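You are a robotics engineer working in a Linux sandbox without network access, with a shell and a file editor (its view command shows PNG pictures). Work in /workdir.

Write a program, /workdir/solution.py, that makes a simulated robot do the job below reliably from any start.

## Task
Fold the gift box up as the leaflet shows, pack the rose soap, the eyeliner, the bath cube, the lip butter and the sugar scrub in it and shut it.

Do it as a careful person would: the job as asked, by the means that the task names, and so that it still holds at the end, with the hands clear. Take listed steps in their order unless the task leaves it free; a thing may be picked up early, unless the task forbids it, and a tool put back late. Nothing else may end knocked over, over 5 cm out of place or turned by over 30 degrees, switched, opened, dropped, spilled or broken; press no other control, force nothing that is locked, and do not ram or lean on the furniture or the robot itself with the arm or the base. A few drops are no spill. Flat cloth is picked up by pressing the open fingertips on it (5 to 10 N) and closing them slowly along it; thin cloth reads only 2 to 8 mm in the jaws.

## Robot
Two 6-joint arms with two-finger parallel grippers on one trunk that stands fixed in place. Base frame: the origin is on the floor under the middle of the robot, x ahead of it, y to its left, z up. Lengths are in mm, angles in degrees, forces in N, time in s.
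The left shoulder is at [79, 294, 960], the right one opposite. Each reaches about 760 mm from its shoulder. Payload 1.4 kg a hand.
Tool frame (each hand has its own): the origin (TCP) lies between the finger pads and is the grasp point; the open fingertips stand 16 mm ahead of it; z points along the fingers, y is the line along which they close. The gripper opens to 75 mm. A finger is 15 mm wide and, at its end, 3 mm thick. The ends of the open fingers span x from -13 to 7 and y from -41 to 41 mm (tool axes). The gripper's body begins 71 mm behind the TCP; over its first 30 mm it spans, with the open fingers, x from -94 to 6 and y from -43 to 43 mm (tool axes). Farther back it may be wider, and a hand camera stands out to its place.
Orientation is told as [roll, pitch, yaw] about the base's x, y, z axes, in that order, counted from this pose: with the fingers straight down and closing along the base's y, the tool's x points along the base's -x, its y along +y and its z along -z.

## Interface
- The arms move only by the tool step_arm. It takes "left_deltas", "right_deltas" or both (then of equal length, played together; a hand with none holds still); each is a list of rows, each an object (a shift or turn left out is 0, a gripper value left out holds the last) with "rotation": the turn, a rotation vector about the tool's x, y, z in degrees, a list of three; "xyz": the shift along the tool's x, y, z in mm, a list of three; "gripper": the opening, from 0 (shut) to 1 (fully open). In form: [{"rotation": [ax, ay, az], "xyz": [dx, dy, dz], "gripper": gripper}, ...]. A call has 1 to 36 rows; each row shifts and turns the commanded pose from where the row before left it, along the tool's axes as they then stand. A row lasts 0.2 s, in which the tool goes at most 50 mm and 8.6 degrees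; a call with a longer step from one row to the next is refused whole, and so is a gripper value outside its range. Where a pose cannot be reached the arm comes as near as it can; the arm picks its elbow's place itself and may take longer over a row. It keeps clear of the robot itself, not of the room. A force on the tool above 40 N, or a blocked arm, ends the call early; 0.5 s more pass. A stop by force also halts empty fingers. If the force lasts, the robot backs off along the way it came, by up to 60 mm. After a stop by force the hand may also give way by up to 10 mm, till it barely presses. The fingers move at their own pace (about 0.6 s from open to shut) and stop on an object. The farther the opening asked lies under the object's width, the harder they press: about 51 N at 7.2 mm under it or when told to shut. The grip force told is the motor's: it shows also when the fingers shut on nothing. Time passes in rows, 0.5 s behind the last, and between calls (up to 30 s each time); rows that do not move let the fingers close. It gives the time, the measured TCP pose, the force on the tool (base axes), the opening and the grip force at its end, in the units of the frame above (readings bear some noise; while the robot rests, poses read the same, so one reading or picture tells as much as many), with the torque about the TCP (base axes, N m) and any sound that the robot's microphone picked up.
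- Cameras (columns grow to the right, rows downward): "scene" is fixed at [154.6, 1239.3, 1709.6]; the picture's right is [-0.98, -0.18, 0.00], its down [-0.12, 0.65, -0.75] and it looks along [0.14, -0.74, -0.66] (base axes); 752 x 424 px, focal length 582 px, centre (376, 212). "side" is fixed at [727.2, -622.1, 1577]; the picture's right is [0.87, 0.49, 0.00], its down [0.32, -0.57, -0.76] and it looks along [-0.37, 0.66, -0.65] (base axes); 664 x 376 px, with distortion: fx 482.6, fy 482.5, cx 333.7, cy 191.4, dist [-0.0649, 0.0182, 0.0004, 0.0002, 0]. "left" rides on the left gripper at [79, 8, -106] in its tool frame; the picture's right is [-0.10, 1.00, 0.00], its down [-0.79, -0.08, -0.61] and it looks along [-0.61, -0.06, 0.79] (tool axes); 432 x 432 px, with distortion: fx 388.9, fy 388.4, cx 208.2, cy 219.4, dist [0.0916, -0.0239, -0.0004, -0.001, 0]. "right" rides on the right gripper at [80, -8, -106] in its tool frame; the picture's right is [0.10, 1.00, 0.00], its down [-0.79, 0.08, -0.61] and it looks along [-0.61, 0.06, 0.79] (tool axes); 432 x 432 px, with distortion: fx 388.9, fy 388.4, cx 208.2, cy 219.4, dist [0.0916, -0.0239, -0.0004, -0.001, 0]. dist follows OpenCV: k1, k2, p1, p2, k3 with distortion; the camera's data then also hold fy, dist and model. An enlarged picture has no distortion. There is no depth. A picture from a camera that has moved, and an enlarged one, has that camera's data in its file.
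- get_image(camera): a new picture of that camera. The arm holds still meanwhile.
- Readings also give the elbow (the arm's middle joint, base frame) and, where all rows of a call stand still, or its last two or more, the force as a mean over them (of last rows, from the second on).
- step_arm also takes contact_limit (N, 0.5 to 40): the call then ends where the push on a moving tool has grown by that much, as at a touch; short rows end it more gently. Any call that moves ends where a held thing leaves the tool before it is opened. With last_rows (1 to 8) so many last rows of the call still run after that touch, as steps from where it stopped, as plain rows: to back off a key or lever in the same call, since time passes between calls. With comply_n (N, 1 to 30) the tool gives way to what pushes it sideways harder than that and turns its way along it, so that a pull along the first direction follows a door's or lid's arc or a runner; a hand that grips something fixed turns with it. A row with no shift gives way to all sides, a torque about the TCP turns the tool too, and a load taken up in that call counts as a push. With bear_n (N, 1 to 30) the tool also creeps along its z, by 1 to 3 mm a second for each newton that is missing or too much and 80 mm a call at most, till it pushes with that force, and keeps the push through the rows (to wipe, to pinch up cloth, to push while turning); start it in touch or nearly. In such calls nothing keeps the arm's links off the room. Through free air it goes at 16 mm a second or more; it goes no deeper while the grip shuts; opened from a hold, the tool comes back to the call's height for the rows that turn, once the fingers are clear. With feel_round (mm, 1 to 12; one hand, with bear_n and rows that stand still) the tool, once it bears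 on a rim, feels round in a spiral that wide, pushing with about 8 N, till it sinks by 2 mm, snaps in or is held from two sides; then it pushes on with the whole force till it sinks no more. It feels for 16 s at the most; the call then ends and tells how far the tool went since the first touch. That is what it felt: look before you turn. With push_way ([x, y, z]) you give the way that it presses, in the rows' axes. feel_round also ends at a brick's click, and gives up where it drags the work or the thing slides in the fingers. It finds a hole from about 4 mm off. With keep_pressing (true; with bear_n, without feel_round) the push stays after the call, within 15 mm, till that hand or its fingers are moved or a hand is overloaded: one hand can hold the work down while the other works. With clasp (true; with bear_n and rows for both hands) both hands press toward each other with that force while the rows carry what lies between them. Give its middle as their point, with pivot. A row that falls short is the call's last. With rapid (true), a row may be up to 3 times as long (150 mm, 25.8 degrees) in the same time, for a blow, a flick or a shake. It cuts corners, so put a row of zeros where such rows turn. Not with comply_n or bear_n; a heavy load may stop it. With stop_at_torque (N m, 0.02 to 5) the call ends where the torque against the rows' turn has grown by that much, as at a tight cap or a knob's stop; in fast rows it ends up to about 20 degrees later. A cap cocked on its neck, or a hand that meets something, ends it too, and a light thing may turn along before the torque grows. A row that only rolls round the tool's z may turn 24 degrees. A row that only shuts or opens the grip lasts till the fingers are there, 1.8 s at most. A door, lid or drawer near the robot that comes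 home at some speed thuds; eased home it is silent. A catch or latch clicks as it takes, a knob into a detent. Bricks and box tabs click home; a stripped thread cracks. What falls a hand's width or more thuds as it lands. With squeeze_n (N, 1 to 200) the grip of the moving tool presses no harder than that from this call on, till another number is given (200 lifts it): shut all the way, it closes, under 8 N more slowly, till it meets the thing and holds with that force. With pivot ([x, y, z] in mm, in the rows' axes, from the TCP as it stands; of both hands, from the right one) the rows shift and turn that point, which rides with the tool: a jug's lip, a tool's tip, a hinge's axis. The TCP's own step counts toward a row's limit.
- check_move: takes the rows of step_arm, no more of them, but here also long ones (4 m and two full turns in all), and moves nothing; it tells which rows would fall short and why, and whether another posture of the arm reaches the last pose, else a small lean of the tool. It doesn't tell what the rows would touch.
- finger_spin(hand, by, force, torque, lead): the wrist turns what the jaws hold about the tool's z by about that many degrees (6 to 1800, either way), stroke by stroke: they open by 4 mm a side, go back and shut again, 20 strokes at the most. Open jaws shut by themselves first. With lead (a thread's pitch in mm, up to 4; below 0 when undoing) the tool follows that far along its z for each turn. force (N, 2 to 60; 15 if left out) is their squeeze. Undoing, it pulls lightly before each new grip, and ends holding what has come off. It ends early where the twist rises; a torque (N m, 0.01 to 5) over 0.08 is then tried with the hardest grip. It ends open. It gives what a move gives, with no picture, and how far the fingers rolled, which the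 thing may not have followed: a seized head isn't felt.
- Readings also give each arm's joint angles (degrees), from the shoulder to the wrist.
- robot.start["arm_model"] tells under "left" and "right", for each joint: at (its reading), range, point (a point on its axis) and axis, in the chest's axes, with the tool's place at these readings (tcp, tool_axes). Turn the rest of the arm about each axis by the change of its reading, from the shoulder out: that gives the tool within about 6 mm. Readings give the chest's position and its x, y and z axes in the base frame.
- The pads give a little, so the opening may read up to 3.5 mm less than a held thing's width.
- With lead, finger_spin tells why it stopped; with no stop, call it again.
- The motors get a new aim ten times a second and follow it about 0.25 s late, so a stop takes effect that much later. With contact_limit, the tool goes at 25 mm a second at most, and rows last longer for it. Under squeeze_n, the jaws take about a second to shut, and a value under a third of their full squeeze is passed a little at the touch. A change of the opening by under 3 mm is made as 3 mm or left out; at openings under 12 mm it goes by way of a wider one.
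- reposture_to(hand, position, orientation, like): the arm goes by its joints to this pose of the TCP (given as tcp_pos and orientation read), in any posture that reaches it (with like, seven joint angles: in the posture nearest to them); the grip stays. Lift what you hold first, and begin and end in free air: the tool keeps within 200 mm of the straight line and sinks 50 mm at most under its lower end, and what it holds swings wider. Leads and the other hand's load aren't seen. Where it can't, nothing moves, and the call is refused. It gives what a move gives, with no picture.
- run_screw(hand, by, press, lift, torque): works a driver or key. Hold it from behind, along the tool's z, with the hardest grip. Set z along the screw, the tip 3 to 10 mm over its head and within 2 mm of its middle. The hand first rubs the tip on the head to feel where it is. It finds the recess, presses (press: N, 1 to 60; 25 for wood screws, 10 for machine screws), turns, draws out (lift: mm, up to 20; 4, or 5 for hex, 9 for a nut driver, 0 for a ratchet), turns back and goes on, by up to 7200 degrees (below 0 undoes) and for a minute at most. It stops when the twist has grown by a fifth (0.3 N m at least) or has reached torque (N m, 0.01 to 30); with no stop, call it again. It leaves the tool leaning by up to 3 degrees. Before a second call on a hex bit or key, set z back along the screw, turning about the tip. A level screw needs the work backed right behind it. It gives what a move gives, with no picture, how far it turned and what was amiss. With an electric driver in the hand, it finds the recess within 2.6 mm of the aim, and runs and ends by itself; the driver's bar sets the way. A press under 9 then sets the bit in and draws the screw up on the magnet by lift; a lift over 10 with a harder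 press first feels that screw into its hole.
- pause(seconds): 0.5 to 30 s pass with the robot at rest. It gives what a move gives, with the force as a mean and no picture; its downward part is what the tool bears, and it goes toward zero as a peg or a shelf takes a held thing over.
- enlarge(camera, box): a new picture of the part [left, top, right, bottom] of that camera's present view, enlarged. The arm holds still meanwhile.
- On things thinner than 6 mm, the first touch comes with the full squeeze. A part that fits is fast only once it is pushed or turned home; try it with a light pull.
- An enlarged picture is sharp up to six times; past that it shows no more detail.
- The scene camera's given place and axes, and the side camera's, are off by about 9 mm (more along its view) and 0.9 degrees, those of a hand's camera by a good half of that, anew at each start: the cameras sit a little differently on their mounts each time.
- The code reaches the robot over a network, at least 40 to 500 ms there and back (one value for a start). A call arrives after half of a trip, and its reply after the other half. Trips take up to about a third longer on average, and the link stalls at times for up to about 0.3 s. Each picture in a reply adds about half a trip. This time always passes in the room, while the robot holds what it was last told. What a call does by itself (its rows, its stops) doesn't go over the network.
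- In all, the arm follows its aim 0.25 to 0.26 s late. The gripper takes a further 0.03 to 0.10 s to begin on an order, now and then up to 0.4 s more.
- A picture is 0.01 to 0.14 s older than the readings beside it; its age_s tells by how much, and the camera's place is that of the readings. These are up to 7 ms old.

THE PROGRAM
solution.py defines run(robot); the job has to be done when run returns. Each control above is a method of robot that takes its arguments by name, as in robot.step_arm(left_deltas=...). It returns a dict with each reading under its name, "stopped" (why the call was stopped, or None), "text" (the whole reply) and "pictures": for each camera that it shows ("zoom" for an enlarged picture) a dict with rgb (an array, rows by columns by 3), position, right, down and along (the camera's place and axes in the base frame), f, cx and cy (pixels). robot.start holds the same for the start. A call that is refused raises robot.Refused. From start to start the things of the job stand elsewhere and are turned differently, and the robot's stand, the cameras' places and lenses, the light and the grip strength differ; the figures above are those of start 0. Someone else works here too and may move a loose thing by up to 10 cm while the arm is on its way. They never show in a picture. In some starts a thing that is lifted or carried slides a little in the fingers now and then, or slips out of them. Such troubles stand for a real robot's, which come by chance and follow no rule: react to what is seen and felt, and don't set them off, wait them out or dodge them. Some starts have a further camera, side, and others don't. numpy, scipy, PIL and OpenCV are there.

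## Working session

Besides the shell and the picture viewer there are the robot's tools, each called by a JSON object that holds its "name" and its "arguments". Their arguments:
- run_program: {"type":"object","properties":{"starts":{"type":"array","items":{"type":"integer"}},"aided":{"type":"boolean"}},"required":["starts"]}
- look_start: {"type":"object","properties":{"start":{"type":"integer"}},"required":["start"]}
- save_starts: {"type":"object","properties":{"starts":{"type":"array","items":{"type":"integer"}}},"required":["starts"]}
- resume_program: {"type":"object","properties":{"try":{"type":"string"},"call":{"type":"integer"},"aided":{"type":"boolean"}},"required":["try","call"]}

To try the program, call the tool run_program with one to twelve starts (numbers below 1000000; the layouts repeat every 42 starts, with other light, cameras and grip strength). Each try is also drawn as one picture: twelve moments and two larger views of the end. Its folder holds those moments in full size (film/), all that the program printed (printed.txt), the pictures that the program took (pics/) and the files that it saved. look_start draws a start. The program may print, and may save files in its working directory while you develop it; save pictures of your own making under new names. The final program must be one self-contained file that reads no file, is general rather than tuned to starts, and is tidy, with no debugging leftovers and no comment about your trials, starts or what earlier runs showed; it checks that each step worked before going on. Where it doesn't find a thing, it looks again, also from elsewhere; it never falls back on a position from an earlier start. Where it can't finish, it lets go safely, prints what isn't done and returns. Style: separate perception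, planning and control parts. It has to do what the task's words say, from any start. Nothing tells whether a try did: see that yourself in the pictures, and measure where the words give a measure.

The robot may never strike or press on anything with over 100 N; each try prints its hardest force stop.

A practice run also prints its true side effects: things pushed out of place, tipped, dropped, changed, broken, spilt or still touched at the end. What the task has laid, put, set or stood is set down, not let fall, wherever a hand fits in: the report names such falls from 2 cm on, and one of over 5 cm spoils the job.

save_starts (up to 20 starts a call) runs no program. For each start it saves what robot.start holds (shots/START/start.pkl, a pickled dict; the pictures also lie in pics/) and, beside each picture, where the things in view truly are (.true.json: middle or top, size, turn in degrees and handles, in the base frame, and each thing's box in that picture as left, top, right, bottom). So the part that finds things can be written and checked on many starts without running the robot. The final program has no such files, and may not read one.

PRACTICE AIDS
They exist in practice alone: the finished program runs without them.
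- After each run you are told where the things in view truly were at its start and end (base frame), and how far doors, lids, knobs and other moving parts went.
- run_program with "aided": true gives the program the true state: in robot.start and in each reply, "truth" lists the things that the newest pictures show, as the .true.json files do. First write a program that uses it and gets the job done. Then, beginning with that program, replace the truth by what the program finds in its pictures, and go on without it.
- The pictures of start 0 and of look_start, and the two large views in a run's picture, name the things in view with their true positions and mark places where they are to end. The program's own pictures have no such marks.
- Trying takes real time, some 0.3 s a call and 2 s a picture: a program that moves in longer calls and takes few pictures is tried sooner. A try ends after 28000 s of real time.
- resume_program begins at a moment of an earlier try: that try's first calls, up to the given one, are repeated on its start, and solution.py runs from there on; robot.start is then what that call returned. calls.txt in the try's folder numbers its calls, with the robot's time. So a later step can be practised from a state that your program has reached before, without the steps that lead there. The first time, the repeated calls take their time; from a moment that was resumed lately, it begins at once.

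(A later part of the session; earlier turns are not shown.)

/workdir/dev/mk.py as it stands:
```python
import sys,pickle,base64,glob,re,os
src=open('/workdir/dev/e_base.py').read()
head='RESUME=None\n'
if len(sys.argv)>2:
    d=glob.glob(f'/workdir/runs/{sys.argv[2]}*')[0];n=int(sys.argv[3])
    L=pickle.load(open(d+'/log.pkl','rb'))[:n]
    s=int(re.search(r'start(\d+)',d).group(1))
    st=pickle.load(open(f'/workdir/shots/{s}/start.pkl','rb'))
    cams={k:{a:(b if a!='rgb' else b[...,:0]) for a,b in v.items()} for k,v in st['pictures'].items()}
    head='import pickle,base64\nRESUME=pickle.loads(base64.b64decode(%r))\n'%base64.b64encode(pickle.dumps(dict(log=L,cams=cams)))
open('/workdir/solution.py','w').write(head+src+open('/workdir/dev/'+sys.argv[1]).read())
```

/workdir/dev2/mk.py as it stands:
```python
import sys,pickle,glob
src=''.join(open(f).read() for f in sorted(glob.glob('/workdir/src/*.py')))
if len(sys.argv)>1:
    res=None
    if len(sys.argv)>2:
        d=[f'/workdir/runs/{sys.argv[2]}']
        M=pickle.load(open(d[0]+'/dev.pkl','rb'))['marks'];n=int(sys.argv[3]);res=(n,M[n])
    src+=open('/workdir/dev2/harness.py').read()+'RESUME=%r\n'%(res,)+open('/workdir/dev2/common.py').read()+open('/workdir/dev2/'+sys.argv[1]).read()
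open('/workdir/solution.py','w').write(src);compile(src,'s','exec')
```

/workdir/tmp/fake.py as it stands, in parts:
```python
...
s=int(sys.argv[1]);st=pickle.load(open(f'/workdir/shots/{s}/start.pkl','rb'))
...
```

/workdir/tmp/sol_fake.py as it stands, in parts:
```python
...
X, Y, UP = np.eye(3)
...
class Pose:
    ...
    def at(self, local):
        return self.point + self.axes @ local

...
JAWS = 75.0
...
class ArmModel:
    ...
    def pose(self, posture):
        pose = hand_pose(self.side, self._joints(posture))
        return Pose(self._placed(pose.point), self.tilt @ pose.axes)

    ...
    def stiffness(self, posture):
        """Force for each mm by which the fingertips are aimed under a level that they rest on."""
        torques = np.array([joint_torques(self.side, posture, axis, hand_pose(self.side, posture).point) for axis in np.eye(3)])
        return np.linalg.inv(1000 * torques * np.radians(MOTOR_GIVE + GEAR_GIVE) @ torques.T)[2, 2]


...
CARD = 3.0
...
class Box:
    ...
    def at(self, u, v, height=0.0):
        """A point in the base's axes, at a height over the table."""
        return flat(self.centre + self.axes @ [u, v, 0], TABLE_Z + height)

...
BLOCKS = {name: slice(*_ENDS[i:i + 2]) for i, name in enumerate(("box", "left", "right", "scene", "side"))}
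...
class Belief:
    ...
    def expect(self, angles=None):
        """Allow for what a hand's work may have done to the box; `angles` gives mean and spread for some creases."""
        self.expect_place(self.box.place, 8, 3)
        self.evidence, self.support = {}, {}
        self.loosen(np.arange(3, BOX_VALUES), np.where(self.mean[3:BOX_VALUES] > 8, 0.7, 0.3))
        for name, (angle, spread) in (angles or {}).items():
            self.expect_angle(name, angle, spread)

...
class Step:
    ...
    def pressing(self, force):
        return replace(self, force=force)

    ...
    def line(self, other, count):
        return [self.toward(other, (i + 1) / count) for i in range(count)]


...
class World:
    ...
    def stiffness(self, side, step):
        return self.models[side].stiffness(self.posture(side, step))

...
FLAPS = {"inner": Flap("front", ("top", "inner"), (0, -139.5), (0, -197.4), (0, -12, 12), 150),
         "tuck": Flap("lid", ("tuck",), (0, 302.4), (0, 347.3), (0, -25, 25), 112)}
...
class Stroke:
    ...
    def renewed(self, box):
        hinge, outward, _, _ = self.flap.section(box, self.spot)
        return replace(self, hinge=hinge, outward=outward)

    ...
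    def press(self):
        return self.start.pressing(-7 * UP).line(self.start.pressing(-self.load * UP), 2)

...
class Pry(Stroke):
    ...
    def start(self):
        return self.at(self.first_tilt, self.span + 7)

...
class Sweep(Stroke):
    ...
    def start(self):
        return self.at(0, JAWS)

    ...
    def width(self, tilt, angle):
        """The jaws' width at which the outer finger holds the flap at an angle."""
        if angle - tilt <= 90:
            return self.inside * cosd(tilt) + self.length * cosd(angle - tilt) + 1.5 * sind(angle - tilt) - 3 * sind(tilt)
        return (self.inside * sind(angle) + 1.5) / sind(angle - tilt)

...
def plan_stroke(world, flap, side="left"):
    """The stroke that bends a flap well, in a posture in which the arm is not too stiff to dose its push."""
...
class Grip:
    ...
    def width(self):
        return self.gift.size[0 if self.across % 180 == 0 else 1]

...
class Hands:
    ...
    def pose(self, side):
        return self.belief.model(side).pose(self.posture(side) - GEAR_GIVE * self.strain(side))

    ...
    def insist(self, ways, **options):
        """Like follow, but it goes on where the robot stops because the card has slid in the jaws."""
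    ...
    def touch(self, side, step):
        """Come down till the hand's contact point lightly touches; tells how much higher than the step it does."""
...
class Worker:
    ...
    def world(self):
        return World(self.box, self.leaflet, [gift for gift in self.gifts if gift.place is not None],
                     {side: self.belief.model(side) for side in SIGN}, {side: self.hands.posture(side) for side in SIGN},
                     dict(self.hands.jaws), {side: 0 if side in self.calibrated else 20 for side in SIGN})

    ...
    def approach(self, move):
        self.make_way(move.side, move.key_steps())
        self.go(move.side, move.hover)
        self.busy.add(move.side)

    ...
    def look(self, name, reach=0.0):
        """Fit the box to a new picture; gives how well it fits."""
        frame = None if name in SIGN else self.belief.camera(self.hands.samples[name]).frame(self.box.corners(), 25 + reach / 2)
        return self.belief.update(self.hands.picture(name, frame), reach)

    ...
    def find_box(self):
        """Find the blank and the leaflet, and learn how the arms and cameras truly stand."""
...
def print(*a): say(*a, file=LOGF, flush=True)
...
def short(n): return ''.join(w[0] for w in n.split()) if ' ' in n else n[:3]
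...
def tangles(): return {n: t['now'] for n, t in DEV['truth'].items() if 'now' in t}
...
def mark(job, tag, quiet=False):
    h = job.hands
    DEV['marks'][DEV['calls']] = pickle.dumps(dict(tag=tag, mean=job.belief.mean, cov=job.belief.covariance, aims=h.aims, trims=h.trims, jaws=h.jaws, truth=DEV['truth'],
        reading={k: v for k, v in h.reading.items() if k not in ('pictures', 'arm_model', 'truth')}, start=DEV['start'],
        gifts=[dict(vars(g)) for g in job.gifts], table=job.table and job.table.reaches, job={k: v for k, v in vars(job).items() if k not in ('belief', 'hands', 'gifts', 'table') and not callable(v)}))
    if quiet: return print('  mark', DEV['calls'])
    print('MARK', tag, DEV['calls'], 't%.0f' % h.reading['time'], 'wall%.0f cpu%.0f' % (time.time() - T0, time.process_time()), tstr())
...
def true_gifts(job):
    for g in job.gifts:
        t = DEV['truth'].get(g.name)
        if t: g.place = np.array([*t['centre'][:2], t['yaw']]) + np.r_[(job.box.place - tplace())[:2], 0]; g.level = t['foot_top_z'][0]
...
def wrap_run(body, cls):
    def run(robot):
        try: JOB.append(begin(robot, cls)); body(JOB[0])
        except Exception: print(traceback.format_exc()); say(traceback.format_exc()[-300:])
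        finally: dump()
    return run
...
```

```bash
cd /workdir && cp -r src tmp/src_ctx12 && cat > dev2/x11.py <<'E'
VERBOSE = 0
def variant(stroke, inside=2.0, load=21.0, squeeze=14.0, mode='base', dip=0.0):
    class V(Pry):
        @property
        def first_tilt(self): return -np.degrees(CARD / (self.span + 7)) - dip
        def parts(self):
            L = self.load; gripped = self.at(self.first_tilt, self.span, L); s0 = self.start.pressing(-L * UP)
            on = lambda s, k: replace(s, contact=s.contact * [1, k, 1])
            shut = lambda way: [replace(s, opening=self.span - 18) for s in way]
            tilts = shut([self.at(t, self.span - 2, L) for t in (0, 4, 8, 13, 16)])
            if mode == 'base': return [self.press() + shut([s0, gripped]), shut(gripped.line(on(gripped, -1), 2) + on(gripped, -1).line(gripped, 2)), tilts]
            if mode == 'noseat': return [self.press() + shut([s0, gripped]), tilts]
            if mode == 'mid': return [[on(s, 0.3) for s in self.press()] + shut([on(s0, 0.3), on(gripped, 0.3), gripped]), tilts]
            if mode == 'slow': return [self.press() + shut([s0, gripped]), shut(gripped.line(on(gripped, -1), 2) + [on(gripped, -1)] * 3 + on(gripped, -1).line(gripped, 2) + [gripped] * 3), tilts]
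    V.inside, V.load, V.squeeze = inside, load, squeeze
    return V(**vars(stroke))
VARS = [dict(), dict(split=1), dict(squeeze=18, load=26), dict(squeeze=22, load=29), dict(inside=5), dict(inside=0), dict(squeeze=11), dict(load=27), dict(mode='mid', load=26),
        dict(mode='slow'), dict(dip=2), dict(inside=8, squeeze=16, load=24), dict(squeeze=18)]
def body(job):
    job.find_box(); true_gifts(job); h = job.hands; mark(job, 'find')
    print(job.belief.mean[BLOCKS['left']])
    n = 0
    for name in ('right side', 'left side', 'right wing', 'left wing'):
        flap = FLAPS[name]
        if not plan_stroke(job.world, flap).moves or n == 3: continue
        n += 1
        for v in VARS:
            v = dict(v); split = v.pop('split', 0)
            p = plan_stroke(job.world, flap)
            if not p.moves: break
            st = variant(p.moves[0], **v); side = st.side
            job.approach(st); job.look(side); st = st.renewed(job.box)
            rise = h.touch(side, st.start); st = replace(st, hinge=st.hinge + UP * rise)
            out = ['%s K%.1f l%d rise%.1f a%.1f' % (short(name), job.world.stiffness(side, st.start), st.lean, rise, tangles().get(name, -9)), str(v)]
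            for way in (st.parts() if split else [sum(st.parts(), [])]):
                ok = h.insist({side: way}, squeeze_n=st.squeeze)
                P = h.pose(side); A = P.at([0, -st.flip * h.width(side) / 2, 0]); Bp = P.at([0, st.flip * h.width(side) / 2, 0])
                out.append('| a%.1f w%+.1f g%.0f Fz%.0f Au%.1f zA%.1f zB%.1f' % (tangles().get(name, -9), h.width(side) - st.length, h.reading[side + '_grip_force'], h.reading[side + '_wrist_force'][2], (A - st.hinge) @ st.outward, A[2] - 740 - rise, Bp[2] - 740 - rise))
                if not ok: break
            print(*out)
            opened = st.at(16, JAWS)
            h.insist({side: [opened.pressing(-7 * UP)] * 3 + [opened] + opened.line(replace(st.hover, opening=JAWS), 4)}, squeeze_n=200)
            job.busy.discard(side); job.belief.expect({name: (tangles().get(name, 0), 0.5)})
run = wrap_run(body, Folder)
E
python3 dev2/mk.py x11.py && head -8 tmp/fake.py | cut -c1-200; cp solution.py tmp/sol_fake.py; timeout 500 python3 tmp/fake.py 23 q; tail -5 tmp/log23.txt
```

```text
# dry run with a perfect fake robot (no pictures of use)
import sys,runpy,pickle,numpy as np,os,json,glob
os.chdir('/workdir/tmp')
G=runpy.run_path(os.environ.get('SOL','/workdir/solution.py'));G=G['Hands'].__init__.__globals__
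s=int(sys.argv[1]);st=pickle.load(open(f'/workdir/shots/{s}/start.pkl','rb'))
T={}
for f in glob.glob(f'/workdir/shots/{s}/pics/*.true.json'):
    for t in json.load(open(f))['things']: T[t['name']]=t
LIMIT [-26.4  76.   16.2  91.9  90.3  86.5]
LIMIT [-26.4  76.1  16.   92.1  90.3  86.5]
lw K2.2 l-15 rise-8.9 a0.0 {'mode': 'mid', 'load': 26} | a0.0 w-16.0 g0 Fz1 Au5.9 zA-21.1 zB-13.1
lw K2.2 l-15 rise-8.9 a0.0 {'mode': 'slow'} | a0.0 w-16.0 g0 Fz1 Au6.0 zA-16.2 zB-8.1
lw K2.4 l-15 rise-8.8 a0.0 {'dip': 2} | a0.0 w-16.0 g0 Fz1 Au5.9 zA-16.2 zB-8.1
lw K2.2 l-15 rise-9.0 a0.0 {'inside': 8, 'squeeze': 16, 'load': 24} | a0.0 w-10.0 g0 Fz1 Au1.2 zA-19.4 zB-9.5
lw K2.2 l-15 rise-8.9 a0.0 {'squeeze': 18} | a0.0 w-16.0 g0 Fz1 Au6.0 zA-16.2 zB-8.1
```

{"name": "run_program", "arguments": {"starts": [65,54,42,53], "aided": true}}

```text
start 65: the program ran to its end; ended at 550 s after 274 calls; force stops 0; side effects: none; picture: runs/051_start65/film.png
truly, at the start (base frame, mm): gift box middle [553.0, 228.0, 741.0], turned 22.0 degrees; rose soap middle [414.0, 0.0, 750.0], turned -4.0 degrees; gift box inside top [553.0, 230.0, 743.0], turned 22.0 degrees; eyeliner middle [463.0, -77.0, 749.0], turned -150.0 degrees; bath cube middle [523.0, -189.0, 750.0], turned 49.0 degrees; lip butter middle [606.0, -168.0, 749.0], turned 148.0 degrees; sugar scrub middle [656.0, -241.0, 750.0], turned -57.0 degrees; gift box left side middle [453.0, 187.0, 741.0], turned to -0.0 degrees (shut 90.0, open 0.0); gift box left front ear middle [496.0, 83.0, 741.0], turned to -0.0 degrees (shut 90.0, open 0.0); gift box left back ear middle [411.0, 291.0, 741.0], turned to 0.0 degrees (shut 90.0, open 0.0); gift box left lid wing middle [378.0, 399.0, 741.0], turned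 to 0.0 degrees (shut 90.0, open 0.0); gift box front wall middle [596.0, 123.0, 741.0], turned to -0.0 degrees (shut 90.0, open 0.0); gift box back wall middle [510.0, 333.0, 741.0], turned to -0.0 degrees (shut 90.0, open 0.0); gift box wall top middle [607.0, 96.0, 741.0], turned to -0.0 degrees (shut 90.0, open 0.0); gift box inner wall middle [619.0, 68.0, 741.0], turned to -0.0 degrees (shut 90.0, open 0.0); gift box lid middle [469.0, 433.0, 741.0], turned to 0.0 degrees (shut 90.0, open 0.0)
truly, at the end (base frame, mm): gift box middle [515.0, 227.0, 742.0], turned 24.0 degrees; rose soap middle [414.0, 0.0, 750.0], turned -4.0 degrees; gift box inside top [515.0, 229.0, 743.0], turned 24.0 degrees; eyeliner middle [463.0, -77.0, 749.0], turned -150.0 degrees; bath cube middle [523.0, -189.0, 750.0], turned 49.0 degrees; lip butter middle [606.0, -168.0, 749.0], turned 148.0 degrees; sugar scrub middle [656.0, -241.0, 750.0], turned -57.0 degrees; gift box left lid wing middle [335.0, 393.0, 746.0], turned to 13.3 degrees (shut 90.0, open 0.0); gift box lid middle [425.0, 429.0, 741.0], turned to 0.0 degrees (shut 90.0, open 0.0); gift box left back ear middle [371.0, 286.0, 747.0], turned to 0.0 degrees (shut 90.0, open 0.0); gift box lid flap middle [383.0, 524.0, 742.0], turned to 0.1 degrees (shut 90.0, open 0.0); gift box back wall middle [469.0, 331.0, 742.0], turned to -0.0 degrees (shut 90.0, open 0.0); gift box right lid wing middle [513.0, 472.0, 743.0], turned to 4.4 degrees (shut 90.0, open 0.0); gift box left side middle [417.0, 183.0, 747.0], turned to 11.5 degrees (shut 90.0, open 0.0); gift box right back ear middle [568.0, 374.0, 742.0], turned to 0.0 degrees (shut 90.0, open 0.0); gift box right side middle [614.0, 271.0, 742.0], turned to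 0.0 degrees (shut 90.0, open 0.0)
truly, parts that move: gift box left side turns from 90 (shut) to 0 (open) degrees: -0 at the start, -0 to 30.1 on the way, 11.5 at the end; gift box left front ear turns from 90 (shut) to 0 (open) degrees: -0 at the start, -0 to -0 on the way, 0 at the end; gift box left back ear turns from 90 (shut) to 0 (open) degrees: 0 at the start, 0 to 0 on the way, 0 at the end; gift box left lid wing turns from 90 (shut) to 0 (open) degrees: 0 at the start, 0 to 33.4 on the way, 13.3 at the end; gift box front wall turns from 90 (shut) to 0 (open) degrees: -0 at the start, -0 to 0.1 on the way, 0.1 at the end; gift box back wall turns from 90 (shut) to 0 (open) degrees: -0 at the start, -0.1 to 0.2 on the way, -0 at the end; gift box wall top turns from 90 (shut) to 0 (open) degrees: -0 at the start, -0 to -0 on the way, -0 at the end; gift box inner wall turns from 90 (shut) to 0 (open) degrees: -0 at the start, -0 to -0 on the way, -0 at the end

start 54: the program ran to its end; ended at 672 s after 349 calls; force stops 0; side effects: none; picture: runs/051_start54/film.png
truly, at the start (base frame, mm): gift box middle [389.0, 325.0, 741.0], turned -13.0 degrees; rose soap middle [325.0, 76.0, 750.0], turned -16.0 degrees; gift box inside top [389.0, 326.0, 743.0], turned -13.0 degrees; eyeliner middle [418.0, -15.0, 749.0], turned -83.0 degrees; bath cube middle [526.0, -25.0, 750.0], turned 76.0 degrees; lip butter middle [332.0, -76.0, 749.0], turned 85.0 degrees; sugar scrub middle [520.0, -106.0, 750.0], turned 136.0 degrees; gift box front wall middle [364.0, 214.0, 741.0], turned to -0.0 degrees (shut 90.0, open 0.0); gift box wall top middle [357.0, 185.0, 741.0], turned to -0.0 degrees (shut 90.0, open 0.0); gift box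 left front ear middle [259.0, 239.0, 741.0], turned to -0.0 degrees (shut 90.0, open 0.0); gift box inner wall middle [350.0, 156.0, 741.0], turned to -0.0 degrees (shut 90.0, open 0.0); gift box left side middle [283.0, 349.0, 741.0], turned to -0.0 degrees (shut 90.0, open 0.0); gift box right front ear middle [469.0, 191.0, 741.0], turned to -0.0 degrees (shut 90.0, open 0.0); gift box right side middle [494.0, 300.0, 741.0], turned to -0.0 degrees (shut 90.0, open 0.0); gift box back wall middle [414.0, 435.0, 741.0], turned to -0.0 degrees (shut 90.0, open 0.0); gift box left back ear middle [309.0, 458.0, 741.0], turned to 0.0 degrees (shut 90.0, open 0.0)
truly, at the end (base frame, mm): gift box middle [390.0, 323.0, 742.0], turned -17.0 degrees; rose soap middle [325.0, 76.0, 750.0], turned -16.0 degrees; gift box inside top [391.0, 324.0, 743.0], turned -17.0 degrees; eyeliner middle [418.0, -15.0, 749.0], turned -83.0 degrees; bath cube middle [526.0, -25.0, 750.0], turned 76.0 degrees; lip butter middle [332.0, -76.0, 749.0], turned 85.0 degrees; sugar scrub middle [520.0, -106.0, 750.0], turned 136.0 degrees; gift box right lid wing middle [548.0, 509.0, 746.0], turned to 13.5 degrees (shut 90.0, open 0.0); gift box lid middle [454.0, 534.0, 741.0], turned to 0.0 degrees (shut 90.0, open 0.0); gift box right back ear middle [526.0, 399.0, 747.0], turned to 0.0 degrees (shut 90.0, open 0.0); gift box lid flap middle [484.0, 633.0, 742.0], turned to 0.1 degrees (shut 90.0, open 0.0); gift box back wall middle [423.0, 431.0, 742.0], turned to -0.0 degrees (shut 90.0, open 0.0); gift box left lid wing middle [362.0, 566.0, 742.0], turned to 0.0 degrees (shut 90.0, open 0.0); gift box right side middle [493.0, 291.0, 747.0], turned to 12.4 degrees (shut 90.0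, open 0.0); gift box left back ear middle [320.0, 462.0, 747.0], turned to 0.0 degrees (shut 90.0, open 0.0); gift box left side middle [287.0, 354.0, 747.0], turned to 12.5 degrees (shut 90.0, open 0.0)
truly, parts that move: gift box front wall turns from 90 (shut) to 0 (open) degrees: -0 at the start, -0 to 0.2 on the way, 0.2 at the end; gift box wall top turns from 90 (shut) to 0 (open) degrees: -0 at the start, -0 to -0 on the way, -0 at the end; gift box left front ear turns from 90 (shut) to 0 (open) degrees: -0 at the start, -0 to 0.1 on the way, 0 at the end; gift box inner wall turns from 90 (shut) to 0 (open) degrees: -0 at the start, -0 to -0 on the way, -0 at the end; gift box left side turns from 90 (shut) to 0 (open) degrees: -0 at the start, -0 to 32.3 on the way, 12.5 at the end; gift box right front ear turns from 90 (shut) to 0 (open) degrees: -0 at the start, -0 to -0 on the way, -0 at the end; gift box right side turns from 90 (shut) to 0 (open) degrees: -0 at the start, -0 to 32.9 on the way, 12.4 at the end; gift box back wall turns from 90 (shut) to 0 (open) degrees: -0 at the start, -0.1 to 0.1 on the way, -0 at the end

start 42: the program ran to its end; ended at 646 s after 300 calls; force stops 0; side effects: none; picture: runs/051_start42/film.png
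truly, at the start (base frame, mm): gift box middle [437.0, 259.0, 741.0], turned -14.0 degrees; rose soap middle [262.0, -38.0, 750.0], turned 44.0 degrees; gift box inside top [438.0, 261.0, 743.0], turned -14.0 degrees; eyeliner middle [421.0, -31.0, 749.0], turned -74.0 degrees; bath cube middle [500.0, 22.0, 750.0], turned 36.0 degrees; lip butter middle [373.0, -143.0, 749.0], turned -49.0 degrees; sugar scrub middle [253.0, -123.0, 750.0], turned 161.0 degrees; gift box left front ear middle [305.0, 176.0, 741.0], turned to -0.0 degrees (shut 90.0, open 0.0); gift box left side middle [332.0, 285.0, 741.0], turned to -0.0 degrees (shut 90.0, open 0.0); gift box front wall middle [410.0, 149.0, 741.0], turned to -0.0 degrees (shut 90.0, open 0.0); gift box wall top middle [402.0, 120.0, 741.0], turned to -0.0 degrees (shut 90.0, open 0.0); gift box inner wall middle [395.0, 92.0, 741.0], turned to -0.0 degrees (shut 90.0, open 0.0); gift box right front ear middle [515.0, 124.0, 741.0], turned to -0.0 degrees (shut 90.0, open 0.0); gift box left back ear middle [360.0, 395.0, 741.0], turned to 0.0 degrees (shut 90.0, open 0.0); gift box right side middle [542.0, 233.0, 741.0], turned to -0.0 degrees (shut 90.0, open 0.0); gift box back wall middle [465.0, 369.0, 741.0], turned to -0.0 degrees (shut 90.0, open 0.0)
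truly, at the end (base frame, mm): gift box middle [417.0, 272.0, 742.0], turned -11.0 degrees; rose soap middle [262.0, -38.0, 750.0], turned 44.0 degrees; gift box inside top [418.0, 274.0, 743.0], turned -11.0 degrees; eyeliner middle [421.0, -31.0, 749.0], turned -74.0 degrees; bath cube middle [500.0, 22.0, 750.0], turned 36.0 degrees; lip butter middle [373.0, -143.0, 749.0], turned -49.0 degrees; sugar scrub middle [253.0, -123.0, 750.0], turned 161.0 degrees; gift box left lid wing middle [365.0, 511.0, 747.0], turned to 14.3 degrees (shut 90.0, open 0.0); gift box left back ear middle [334.0, 403.0, 748.0], turned to 0.0 degrees (shut 90.0, open 0.0); gift box lid middle [460.0, 490.0, 741.0], turned to 0.0 degrees (shut 90.0, open 0.0); gift box back wall middle [439.0, 384.0, 742.0], turned to -0.1 degrees (shut 90.0, open 0.0); gift box lid flap middle [480.0, 591.0, 742.0], turned to 0.1 degrees (shut 90.0, open 0.0); gift box right lid wing middle [556.0, 474.0, 742.0], turned to 0.0 degrees (shut 90.0, open 0.0); gift box left side middle [312.0, 293.0, 748.0], turned to 14.2 degrees (shut 90.0, open 0.0); gift box right back ear middle [545.0, 362.0, 746.0], turned to 0.0 degrees (shut 90.0, open 0.0); gift box right side middle [523.0, 252.0, 746.0], turned to 9.8 degrees (shut 90.0, open 0.0)
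truly, parts that move: gift box left front ear turns from 90 (shut) to 0 (open) degrees: -0 at the start, -0 to -0 on the way, 0 at the end; gift box left side turns from 90 (shut) to 0 (open) degrees: -0 at the start, -0 to 33.9 on the way, 14.2 at the end; gift box front wall turns from 90 (shut) to 0 (open) degrees: -0 at the start, -0 to 0.2 on the way, 0.2 at the end; gift box wall top turns from 90 (shut) to 0 (open) degrees: -0 at the start, -0 to -0 on the way, -0 at the end; gift box inner wall turns from 90 (shut) to 0 (open) degrees: -0 at the start, -0 to -0 on the way, -0 at the end; gift box right front ear turns from 90 (shut) to 0 (open) degrees: -0 at the start, -0 to -0 on the way, 0 at the end; gift box left back ear turns from 90 (shut) to 0 (open) degrees: 0 at the start, 0 to 0 on the way, 0 at the end; gift box right side turns from 90 (shut) to 0 (open) degrees: -0 at the start, -0 to 29.2 on the way, 9.8 at the end

start 53: the program ran to its end; ended at 653 s after 350 calls; force stops 2, the hardest at 52 N; side effects: none; picture: runs/051_start53/film.png
truly, at the start (base frame, mm): gift box middle [319.0, 124.0, 741.0], turned -5.0 degrees; rose soap middle [528.0, -303.0, 750.0], turned -65.0 degrees; gift box inside top [319.0, 126.0, 743.0], turned -5.0 degrees; eyeliner middle [291.0, -168.0, 749.0], turned -118.0 degrees; bath cube middle [326.0, -269.0, 750.0], turned 144.0 degrees; lip butter middle [204.0, -142.0, 749.0], turned 40.0 degrees; sugar scrub middle [206.0, -226.0, 750.0], turned 46.0 degrees; gift box front wall middle [310.0, 11.0, 741.0], turned to -0.0 degrees (shut 90.0, open 0.0); gift box wall top middle [307.0, -18.0, 741.0], turned to -0.0 degrees (shut 90.0, open 0.0); gift box left front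 ear middle [202.0, 21.0, 741.0], turned to -0.0 degrees (shut 90.0, open 0.0); gift box inner wall middle [305.0, -48.0, 741.0], turned to -0.0 degrees (shut 90.0, open 0.0); gift box left side middle [211.0, 133.0, 741.0], turned to -0.0 degrees (shut 90.0, open 0.0); gift box right front ear middle [417.0, 3.0, 741.0], turned to -0.0 degrees (shut 90.0, open 0.0); gift box right side middle [427.0, 115.0, 741.0], turned to -0.0 degrees (shut 90.0, open 0.0); gift box back wall middle [329.0, 237.0, 741.0], turned to -0.0 degrees (shut 90.0, open 0.0); gift box left back ear middle [221.0, 246.0, 741.0], turned to 0.0 degrees (shut 90.0, open 0.0)
truly, at the end (base frame, mm): gift box middle [351.0, 116.0, 742.0], turned -4.0 degrees; rose soap middle [528.0, -303.0, 750.0], turned -65.0 degrees; gift box inside top [351.0, 117.0, 743.0], turned -4.0 degrees; eyeliner middle [291.0, -168.0, 749.0], turned -118.0 degrees; bath cube middle [326.0, -269.0, 750.0], turned 144.0 degrees; lip butter middle [204.0, -142.0, 749.0], turned 40.0 degrees; sugar scrub middle [206.0, -226.0, 750.0], turned 46.0 degrees; gift box right lid wing middle [464.0, 333.0, 746.0], turned to 13.9 degrees (shut 90.0, open 0.0); gift box lid middle [367.0, 336.0, 741.0], turned to 0.0 degrees (shut 90.0, open 0.0); gift box right back ear middle [466.0, 220.0, 747.0], turned to 0.0 degrees (shut 90.0, open 0.0); gift box lid flap middle [374.0, 439.0, 742.0], turned to 0.1 degrees (shut 90.0, open 0.0); gift box back wall middle [359.0, 229.0, 742.0], turned to -0.0 degrees (shut 90.0, open 0.0); gift box left lid wing middle [270.0, 347.0, 742.0], turned to 0.0 degrees (shut 90.0, open 0.0); gift box right side middle [458.0, 108.0, 747.0], turned to 12.9 degrees (shut 90.0, open 0.0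); gift box left back ear middle [251.0, 236.0, 745.0], turned to 0.0 degrees (shut 90.0, open 0.0); gift box left side middle [243.0, 124.0, 745.0], turned to 7.0 degrees (shut 90.0, open 0.0)
truly, parts that move: gift box front wall turns from 90 (shut) to 0 (open) degrees: -0 at the start, -0 to 0.1 on the way, 0 at the end; gift box wall top turns from 90 (shut) to 0 (open) degrees: -0 at the start, -0 to -0 on the way, -0 at the end; gift box left front ear turns from 90 (shut) to 0 (open) degrees: -0 at the start, -0 to -0 on the way, 0 at the end; gift box inner wall turns from 90 (shut) to 0 (open) degrees: -0 at the start, -0 to -0 on the way, -0 at the end; gift box left side turns from 90 (shut) to 0 (open) degrees: -0 at the start, -0 to 25.8 on the way, 7 at the end; gift box right front ear turns from 90 (shut) to 0 (open) degrees: -0 at the start, -0 to 0.8 on the way, 0.8 at the end; gift box right side turns from 90 (shut) to 0 (open) degrees: -0 at the start, -0 to 33.6 on the way, 12.9 at the end; gift box back wall turns from 90 (shut) to 0 (open) degrees: -0 at the start, -0.1 to -0 on the way, -0 at the end
```

```bash
cd /workdir; for s in 65 54 42; do echo == $s; grep -E "^(rs|ls|rw|lw)" runs/051_start$s/log.txt | awk '{a=substr($5,2)+0; if (a<2.5) print}' | sed -E "s/'//g; s/ zA/ /g; s/ zB/ /g; s/squeeze/sq/" | cut -c1-190; done; grep -A0 "^\[" runs/051_start65/log.txt
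```

```text
== 65
ls K1.8 l0 rise1.6 a-0.0 {} | a0.2 w-16.4 g0 Fz17 Au6.8 1.8 11.7
ls K1.8 l0 rise0.8 a1.1 {} | a1.5 w+2.3 g10 Fz23 Au0.1 1.2 -0.8 | a1.5 w+1.9 g8 Fz24 Au1.0 1.4 -0.5 | a20.7 w+0.9 g12 Fz22 Au-2.7 1.4 16.2
rw K0.9 l0 rise-1.0 a0.0 {} | a19.1 w+0.2 g14 Fz24 Au-18.1 2.1 13.2
lw K2.3 l-15 rise2.2 a0.1 {} | a0.1 w-11.0 g0 Fz19 Au4.1 3.9 13.3
lw K2.2 l-15 rise2.7 a0.1 {} | a1.0 w-1.3 g10 Fz22 Au0.7 3.4 1.5 | a0.6 w-1.3 g10 Fz23 Au1.8 2.7 0.7 | a0.1 w-13.8 g0 Fz15 Au2.8 4.5 13.2
lw K2.4 l-15 rise1.6 a0.1 {sq: 18, load: 26} | a19.5 w-3.8 g14 Fz25 Au4.6 4.1 16.2
== 54
rs K1.3 l0 rise0.6 a-0.0 {} | a19.9 w-1.2 g9 Fz21 Au3.1 3.9 18.7
ls K2.1 l-15 rise1.0 a0.0 {} | a19.3 w-2.8 g10 Fz22 Au2.7 5.3 19.8
rw K1.0 l15 rise1.7 a0.1 {} | a0.7 w-15.4 g0 Fz19 Au2.4 4.3 12.2
rw K1.0 l15 rise1.7 a0.7 {} | a1.1 w-0.5 g11 Fz23 Au1.5 2.3 0.5 | a0.7 w-0.9 g10 Fz23 Au2.9 3.3 1.3 | a20.2 w-2.1 g11 Fz22 Au1.6 2.9 14.9
== 42
rs K1.0 l0 rise1.1 a-0.0 {} | a20.2 w-1.6 g9 Fz23 Au5.1 3.8 18.9
ls K2.1 l-15 rise1.6 a0.0 {} | a19.2 w-2.9 g11 Fz21 Au1.8 5.5 19.6
lw K2.1 l15 rise1.3 a0.0 {} | a2.4 w-16.0 g0 Fz17 Au3.9 4.0 12.0
lw K1.9 l15 rise2.0 a2.4 {} | a3.0 w-2.6 g13 Fz23 Au1.4 3.5 1.6 | a3.0 w-2.6 g13 Fz23 Au2.2 3.5 1.6 | a22.1 w-3.2 g10 Fz17 Au2.2 3.6 15.6
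[18.1  2.6 -1.2 -0.3 -0.1  0.5  0.1 -0.2  5.6  1.4  2.   1.6 -4.6  6.  -0.4  0.4  0.1]
```

```bash
cd /workdir && for s in 65 54 42 53; do echo == $s; grep -E "^(rs|ls|rw|lw)" runs/051_start$s/log.txt | grep -E " g[0-5] " | sed -E "s/'//g; s/ zA/ /g; s/ zB/ /g; s/squeeze/sq/" | cut -c1-150; done; grep -E "^rw" runs/051_start65/log.txt | sed -E "s/'//g; s/ zA/ /g; s/ zB/ /g; s/squeeze/sq/" | cut -c1-150;  grep -E "^lw" runs/051_start65/log.txt | sed -E "s/'//g; s/ zA/ /g; s/ zB/ /g; s/squeeze/sq/" | cut -c1-150 | tail -10
```

```text
== 65
ls K1.8 l0 rise1.6 a-0.0 {} | a0.2 w-16.4 g0 Fz17 Au6.8 1.8 11.7
rw K0.9 l0 rise0.2 a3.5 {} | a4.0 w-4.0 g13 Fz22 Au3.4 2.5 0.7 | a4.0 w-4.0 g13 Fz21 Au3.5 2.2 0.3 | a1.1 w-13.6 g0 Fz24 Au-13.9 3.0 10.1
lw K2.3 l-15 rise2.2 a0.1 {} | a0.1 w-11.0 g0 Fz19 Au4.1 3.9 13.3
lw K2.2 l-15 rise2.7 a0.1 {} | a1.0 w-1.3 g10 Fz22 Au0.7 3.4 1.5 | a0.6 w-1.3 g10 Fz23 Au1.8 2.7 0.7 | a0.1 w-13.8 g0 Fz15 Au2.8 4.5 13.2
lw K2.4 l-15 rise1.8 a2.8 {sq: 22, load: 29} | a2.4 w-16.0 g0 Fz24 Au9.6 3.3 11.8
lw K2.4 l-15 rise2.3 a4.6 {inside: 5} | a6.7 w-12.6 g0 Fz21 Au2.1 3.9 12.9
== 54
rs K1.3 l0 rise1.3 a3.2 {} | a5.3 w-1.6 g13 Fz22 Au2.6 1.6 -0.4 | a5.2 w-1.6 g13 Fz23 Au3.1 2.0 -0.2 | a5.7 w-14.1 g0 Fz20 Au5.9 3.2 13.8
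rs K1.3 l0 rise0.6 a5.7 {sq: 18, load: 26} | a3.7 w-17.2 g0 Fz25 Au4.7 2.7 12.4
ls K2.3 l-15 rise1.0 a11.0 {inside: 8, sq: 16, load: 24} | a32.3 w-2.8 g5 Fz21 Au2.4 6.1 21.1
rw K1.0 l15 rise1.7 a0.1 {} | a0.7 w-15.4 g0 Fz19 Au2.4 4.3 12.2
== 42
lw K2.1 l15 rise1.3 a0.0 {} | a2.4 w-16.0 g0 Fz17 Au3.9 4.0 12.0
== 53
ls K1.9 l-15 rise1.7 a-0.0 {} | a0.0 w-15.7 g0 Fz22 Au4.1 5.8 16.2
ls K1.9 l-15 rise2.0 a4.7 {sq: 22, load: 29} | a4.7 w+9.1 g2 Fz25 Au0.1 1.3 -0.1
ls K2.4 l0 rise2.1 a4.7 {inside: 5} | a4.7 w+11.9 g0 Fz18 Au-2.7 1.5 -0.6
ls K1.9 l-15 rise2.3 a4.7 {inside: 0} | a4.7 w+6.5 g0 Fz22 Au2.3 1.6 -0.3
ls K1.9 l-15 rise1.9 a6.3 {load: 27} | a6.3 w+9.1 g2 Fz27 Au1.5 1.2 -0.2
ls K1.9 l-15 rise1.7 a7.0 {mode: slow} | a7.0 w+8.7 g0 Fz16 Au-0.1 2.6 0.7
ls K8.0 l-15 rise3.1 a7.0 {dip: 2} | a7.0 w+8.3 g0 Fz23 Au3.5 0.8 -2.3
ls K1.9 l-15 rise2.2 a7.0 {inside: 8, sq: 16, load: 24} | a7.0 w+15.1 g2 Fz16 Au-5.5 1.9 0.3
ls K2.0 l-15 rise2.0 a7.0 {sq: 18} | a7.0 w+8.5 g0 Fz13 Au0.9 2.6 0.3
rw K1.4 l0 rise1.4 a0.0 {} | a1.7 w-15.4 g0 Fz18 Au9.4 3.3 12.1
rw K0.9 l0 rise-1.0 a0.0 {} | a19.1 w+0.2 g14 Fz24 Au-18.1 2.1 13.2
rw K0.9 l0 rise0.2 a3.5 {} | a4.0 w-4.0 g13 Fz22 Au3.4 2.5 0.7 | a4.0 w-4.0 g13 Fz21 Au3.5 2.2 0.3 | a1.1 w-13.6 g0 Fz24 Au-13.9 3.0 10.1
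rw K0.7 l-15 rise0.4 a3.1 {sq: 18, load: 26} | a14.6 w-2.3 g15 Fz30 Au-15.0 -0.9 7.7
lw K2.4 l-15 rise1.8 a2.8 {sq: 22, load: 29} | a2.4 w-16.0 g0 Fz24 Au9.6 3.3 11.8
lw K2.4 l-15 rise2.3 a4.6 {inside: 5} | a6.7 w-12.6 g0 Fz21 Au2.1 3.9 12.9
lw K2.5 l-15 rise2.1 a6.7 {inside: 0} | a26.4 w-2.6 g9 Fz20 Au0.3 4.6 16.5
lw K2.6 l-15 rise2.5 a6.9 {sq: 11} | a26.5 w-3.8 g14 Fz20 Au1.2 4.0 15.6
lw K2.6 l-15 rise2.5 a8.2 {load: 27} | a28.8 w-2.8 g11 Fz24 Au1.5 3.4 15.5
lw K2.5 l-15 rise2.3 a9.6 {mode: mid, load: 26} | a30.1 w-3.0 g12 Fz25 Au2.1 3.4 15.6
lw K2.5 l-15 rise1.7 a10.8 {mode: slow} | a31.5 w-2.8 g8 Fz23 Au0.4 4.3 16.5
lw K2.7 l-15 rise3.7 a11.6 {dip: 2} | a31.9 w-4.2 g11 Fz19 Au3.1 3.4 15.6
lw K2.6 l-15 rise2.2 a11.9 {inside: 8, sq: 16, load: 24} | a33.2 w-3.3 g11 Fz22 Au-0.2 4.0 16.1
lw K2.9 l-15 rise1.7 a12.9 {sq: 18} | a33.4 w-4.1 g15 Fz20 Au1.8 4.6 16.5
```

```bash
cd /workdir && python3 - <<'E'
s=open('dev2/x11.py').read()
s=s.replace("(0, 4, 8, 13, 16)","(0, 4, 8, 9)").replace("st.at(16, JAWS)","st.at(9, JAWS)")
a=s.index("VARS ="); b=s.index("def body")
s=s[:a]+"VARS = 3 * [dict(), dict(inside=5), dict(inside=8), dict(inside=5, squeeze=11), dict(inside=5, load=27), dict(inside=5, mode='noseat'), dict(inside=3, soft=1)]\n"+s[b:]
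s=s.replace("split = v.pop('split', 0)","tag = str(v); soft = v.pop('soft', 0)").replace("str(v)]","tag]")
s=s.replace("for way in (st.parts() if split else [sum(st.parts(), [])]):\n                ok = h.insist({side: way}, squeeze_n=st.squeeze)",
"for k, way in enumerate([st.parts()[0], sum(st.parts()[1:], [])] if soft else [sum(st.parts(), [])]):\n                ok = h.insist({side: way}, squeeze_n=7 if soft and not k else st.squeeze)")
s=s.replace("if not plan_stroke(job.world, flap).moves or n == 3: continue","if plan_stroke(job.world, flap).cost > 45 or n == 3: continue")
s=s.replace("('right side', 'left side', 'right wing', 'left wing')","('left side', 'left wing', 'right side', 'right wing')")
open('dev2/x11.py','w').write(s)
E
python3 dev2/mk.py x11.py && timeout 500 python3 tmp/fake.py 23 q | tail -1; tail -3 tmp/log23.txt; grep -c K tmp/log23.txt
```

```text
rw K0.9 l0 rise-12.0 a-9.0 {'inside': 5, 'load': 27} | a-9.0 w-13.0 g0 Fz1 Au-26.8 zA-25.4 zB-23.8
rw K0.9 l0 rise-12.0 a-9.0 {'inside': 5, 'mode': 'noseat'} | a-9.0 w-13.0 g0 Fz1 Au-20.0 zA-19.3 zB-16.8
rw K0.9 l0 rise-12.1 a-9.0 {'inside': 3, 'soft': 1} | a-9.0 w-15.0 g0 Fz1 Au2.2 zA-22.0 zB-24.0 | a-9.0 w-15.0 g0 Fz1 Au-18.4 zA-19.5 zB-17.3
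65
```

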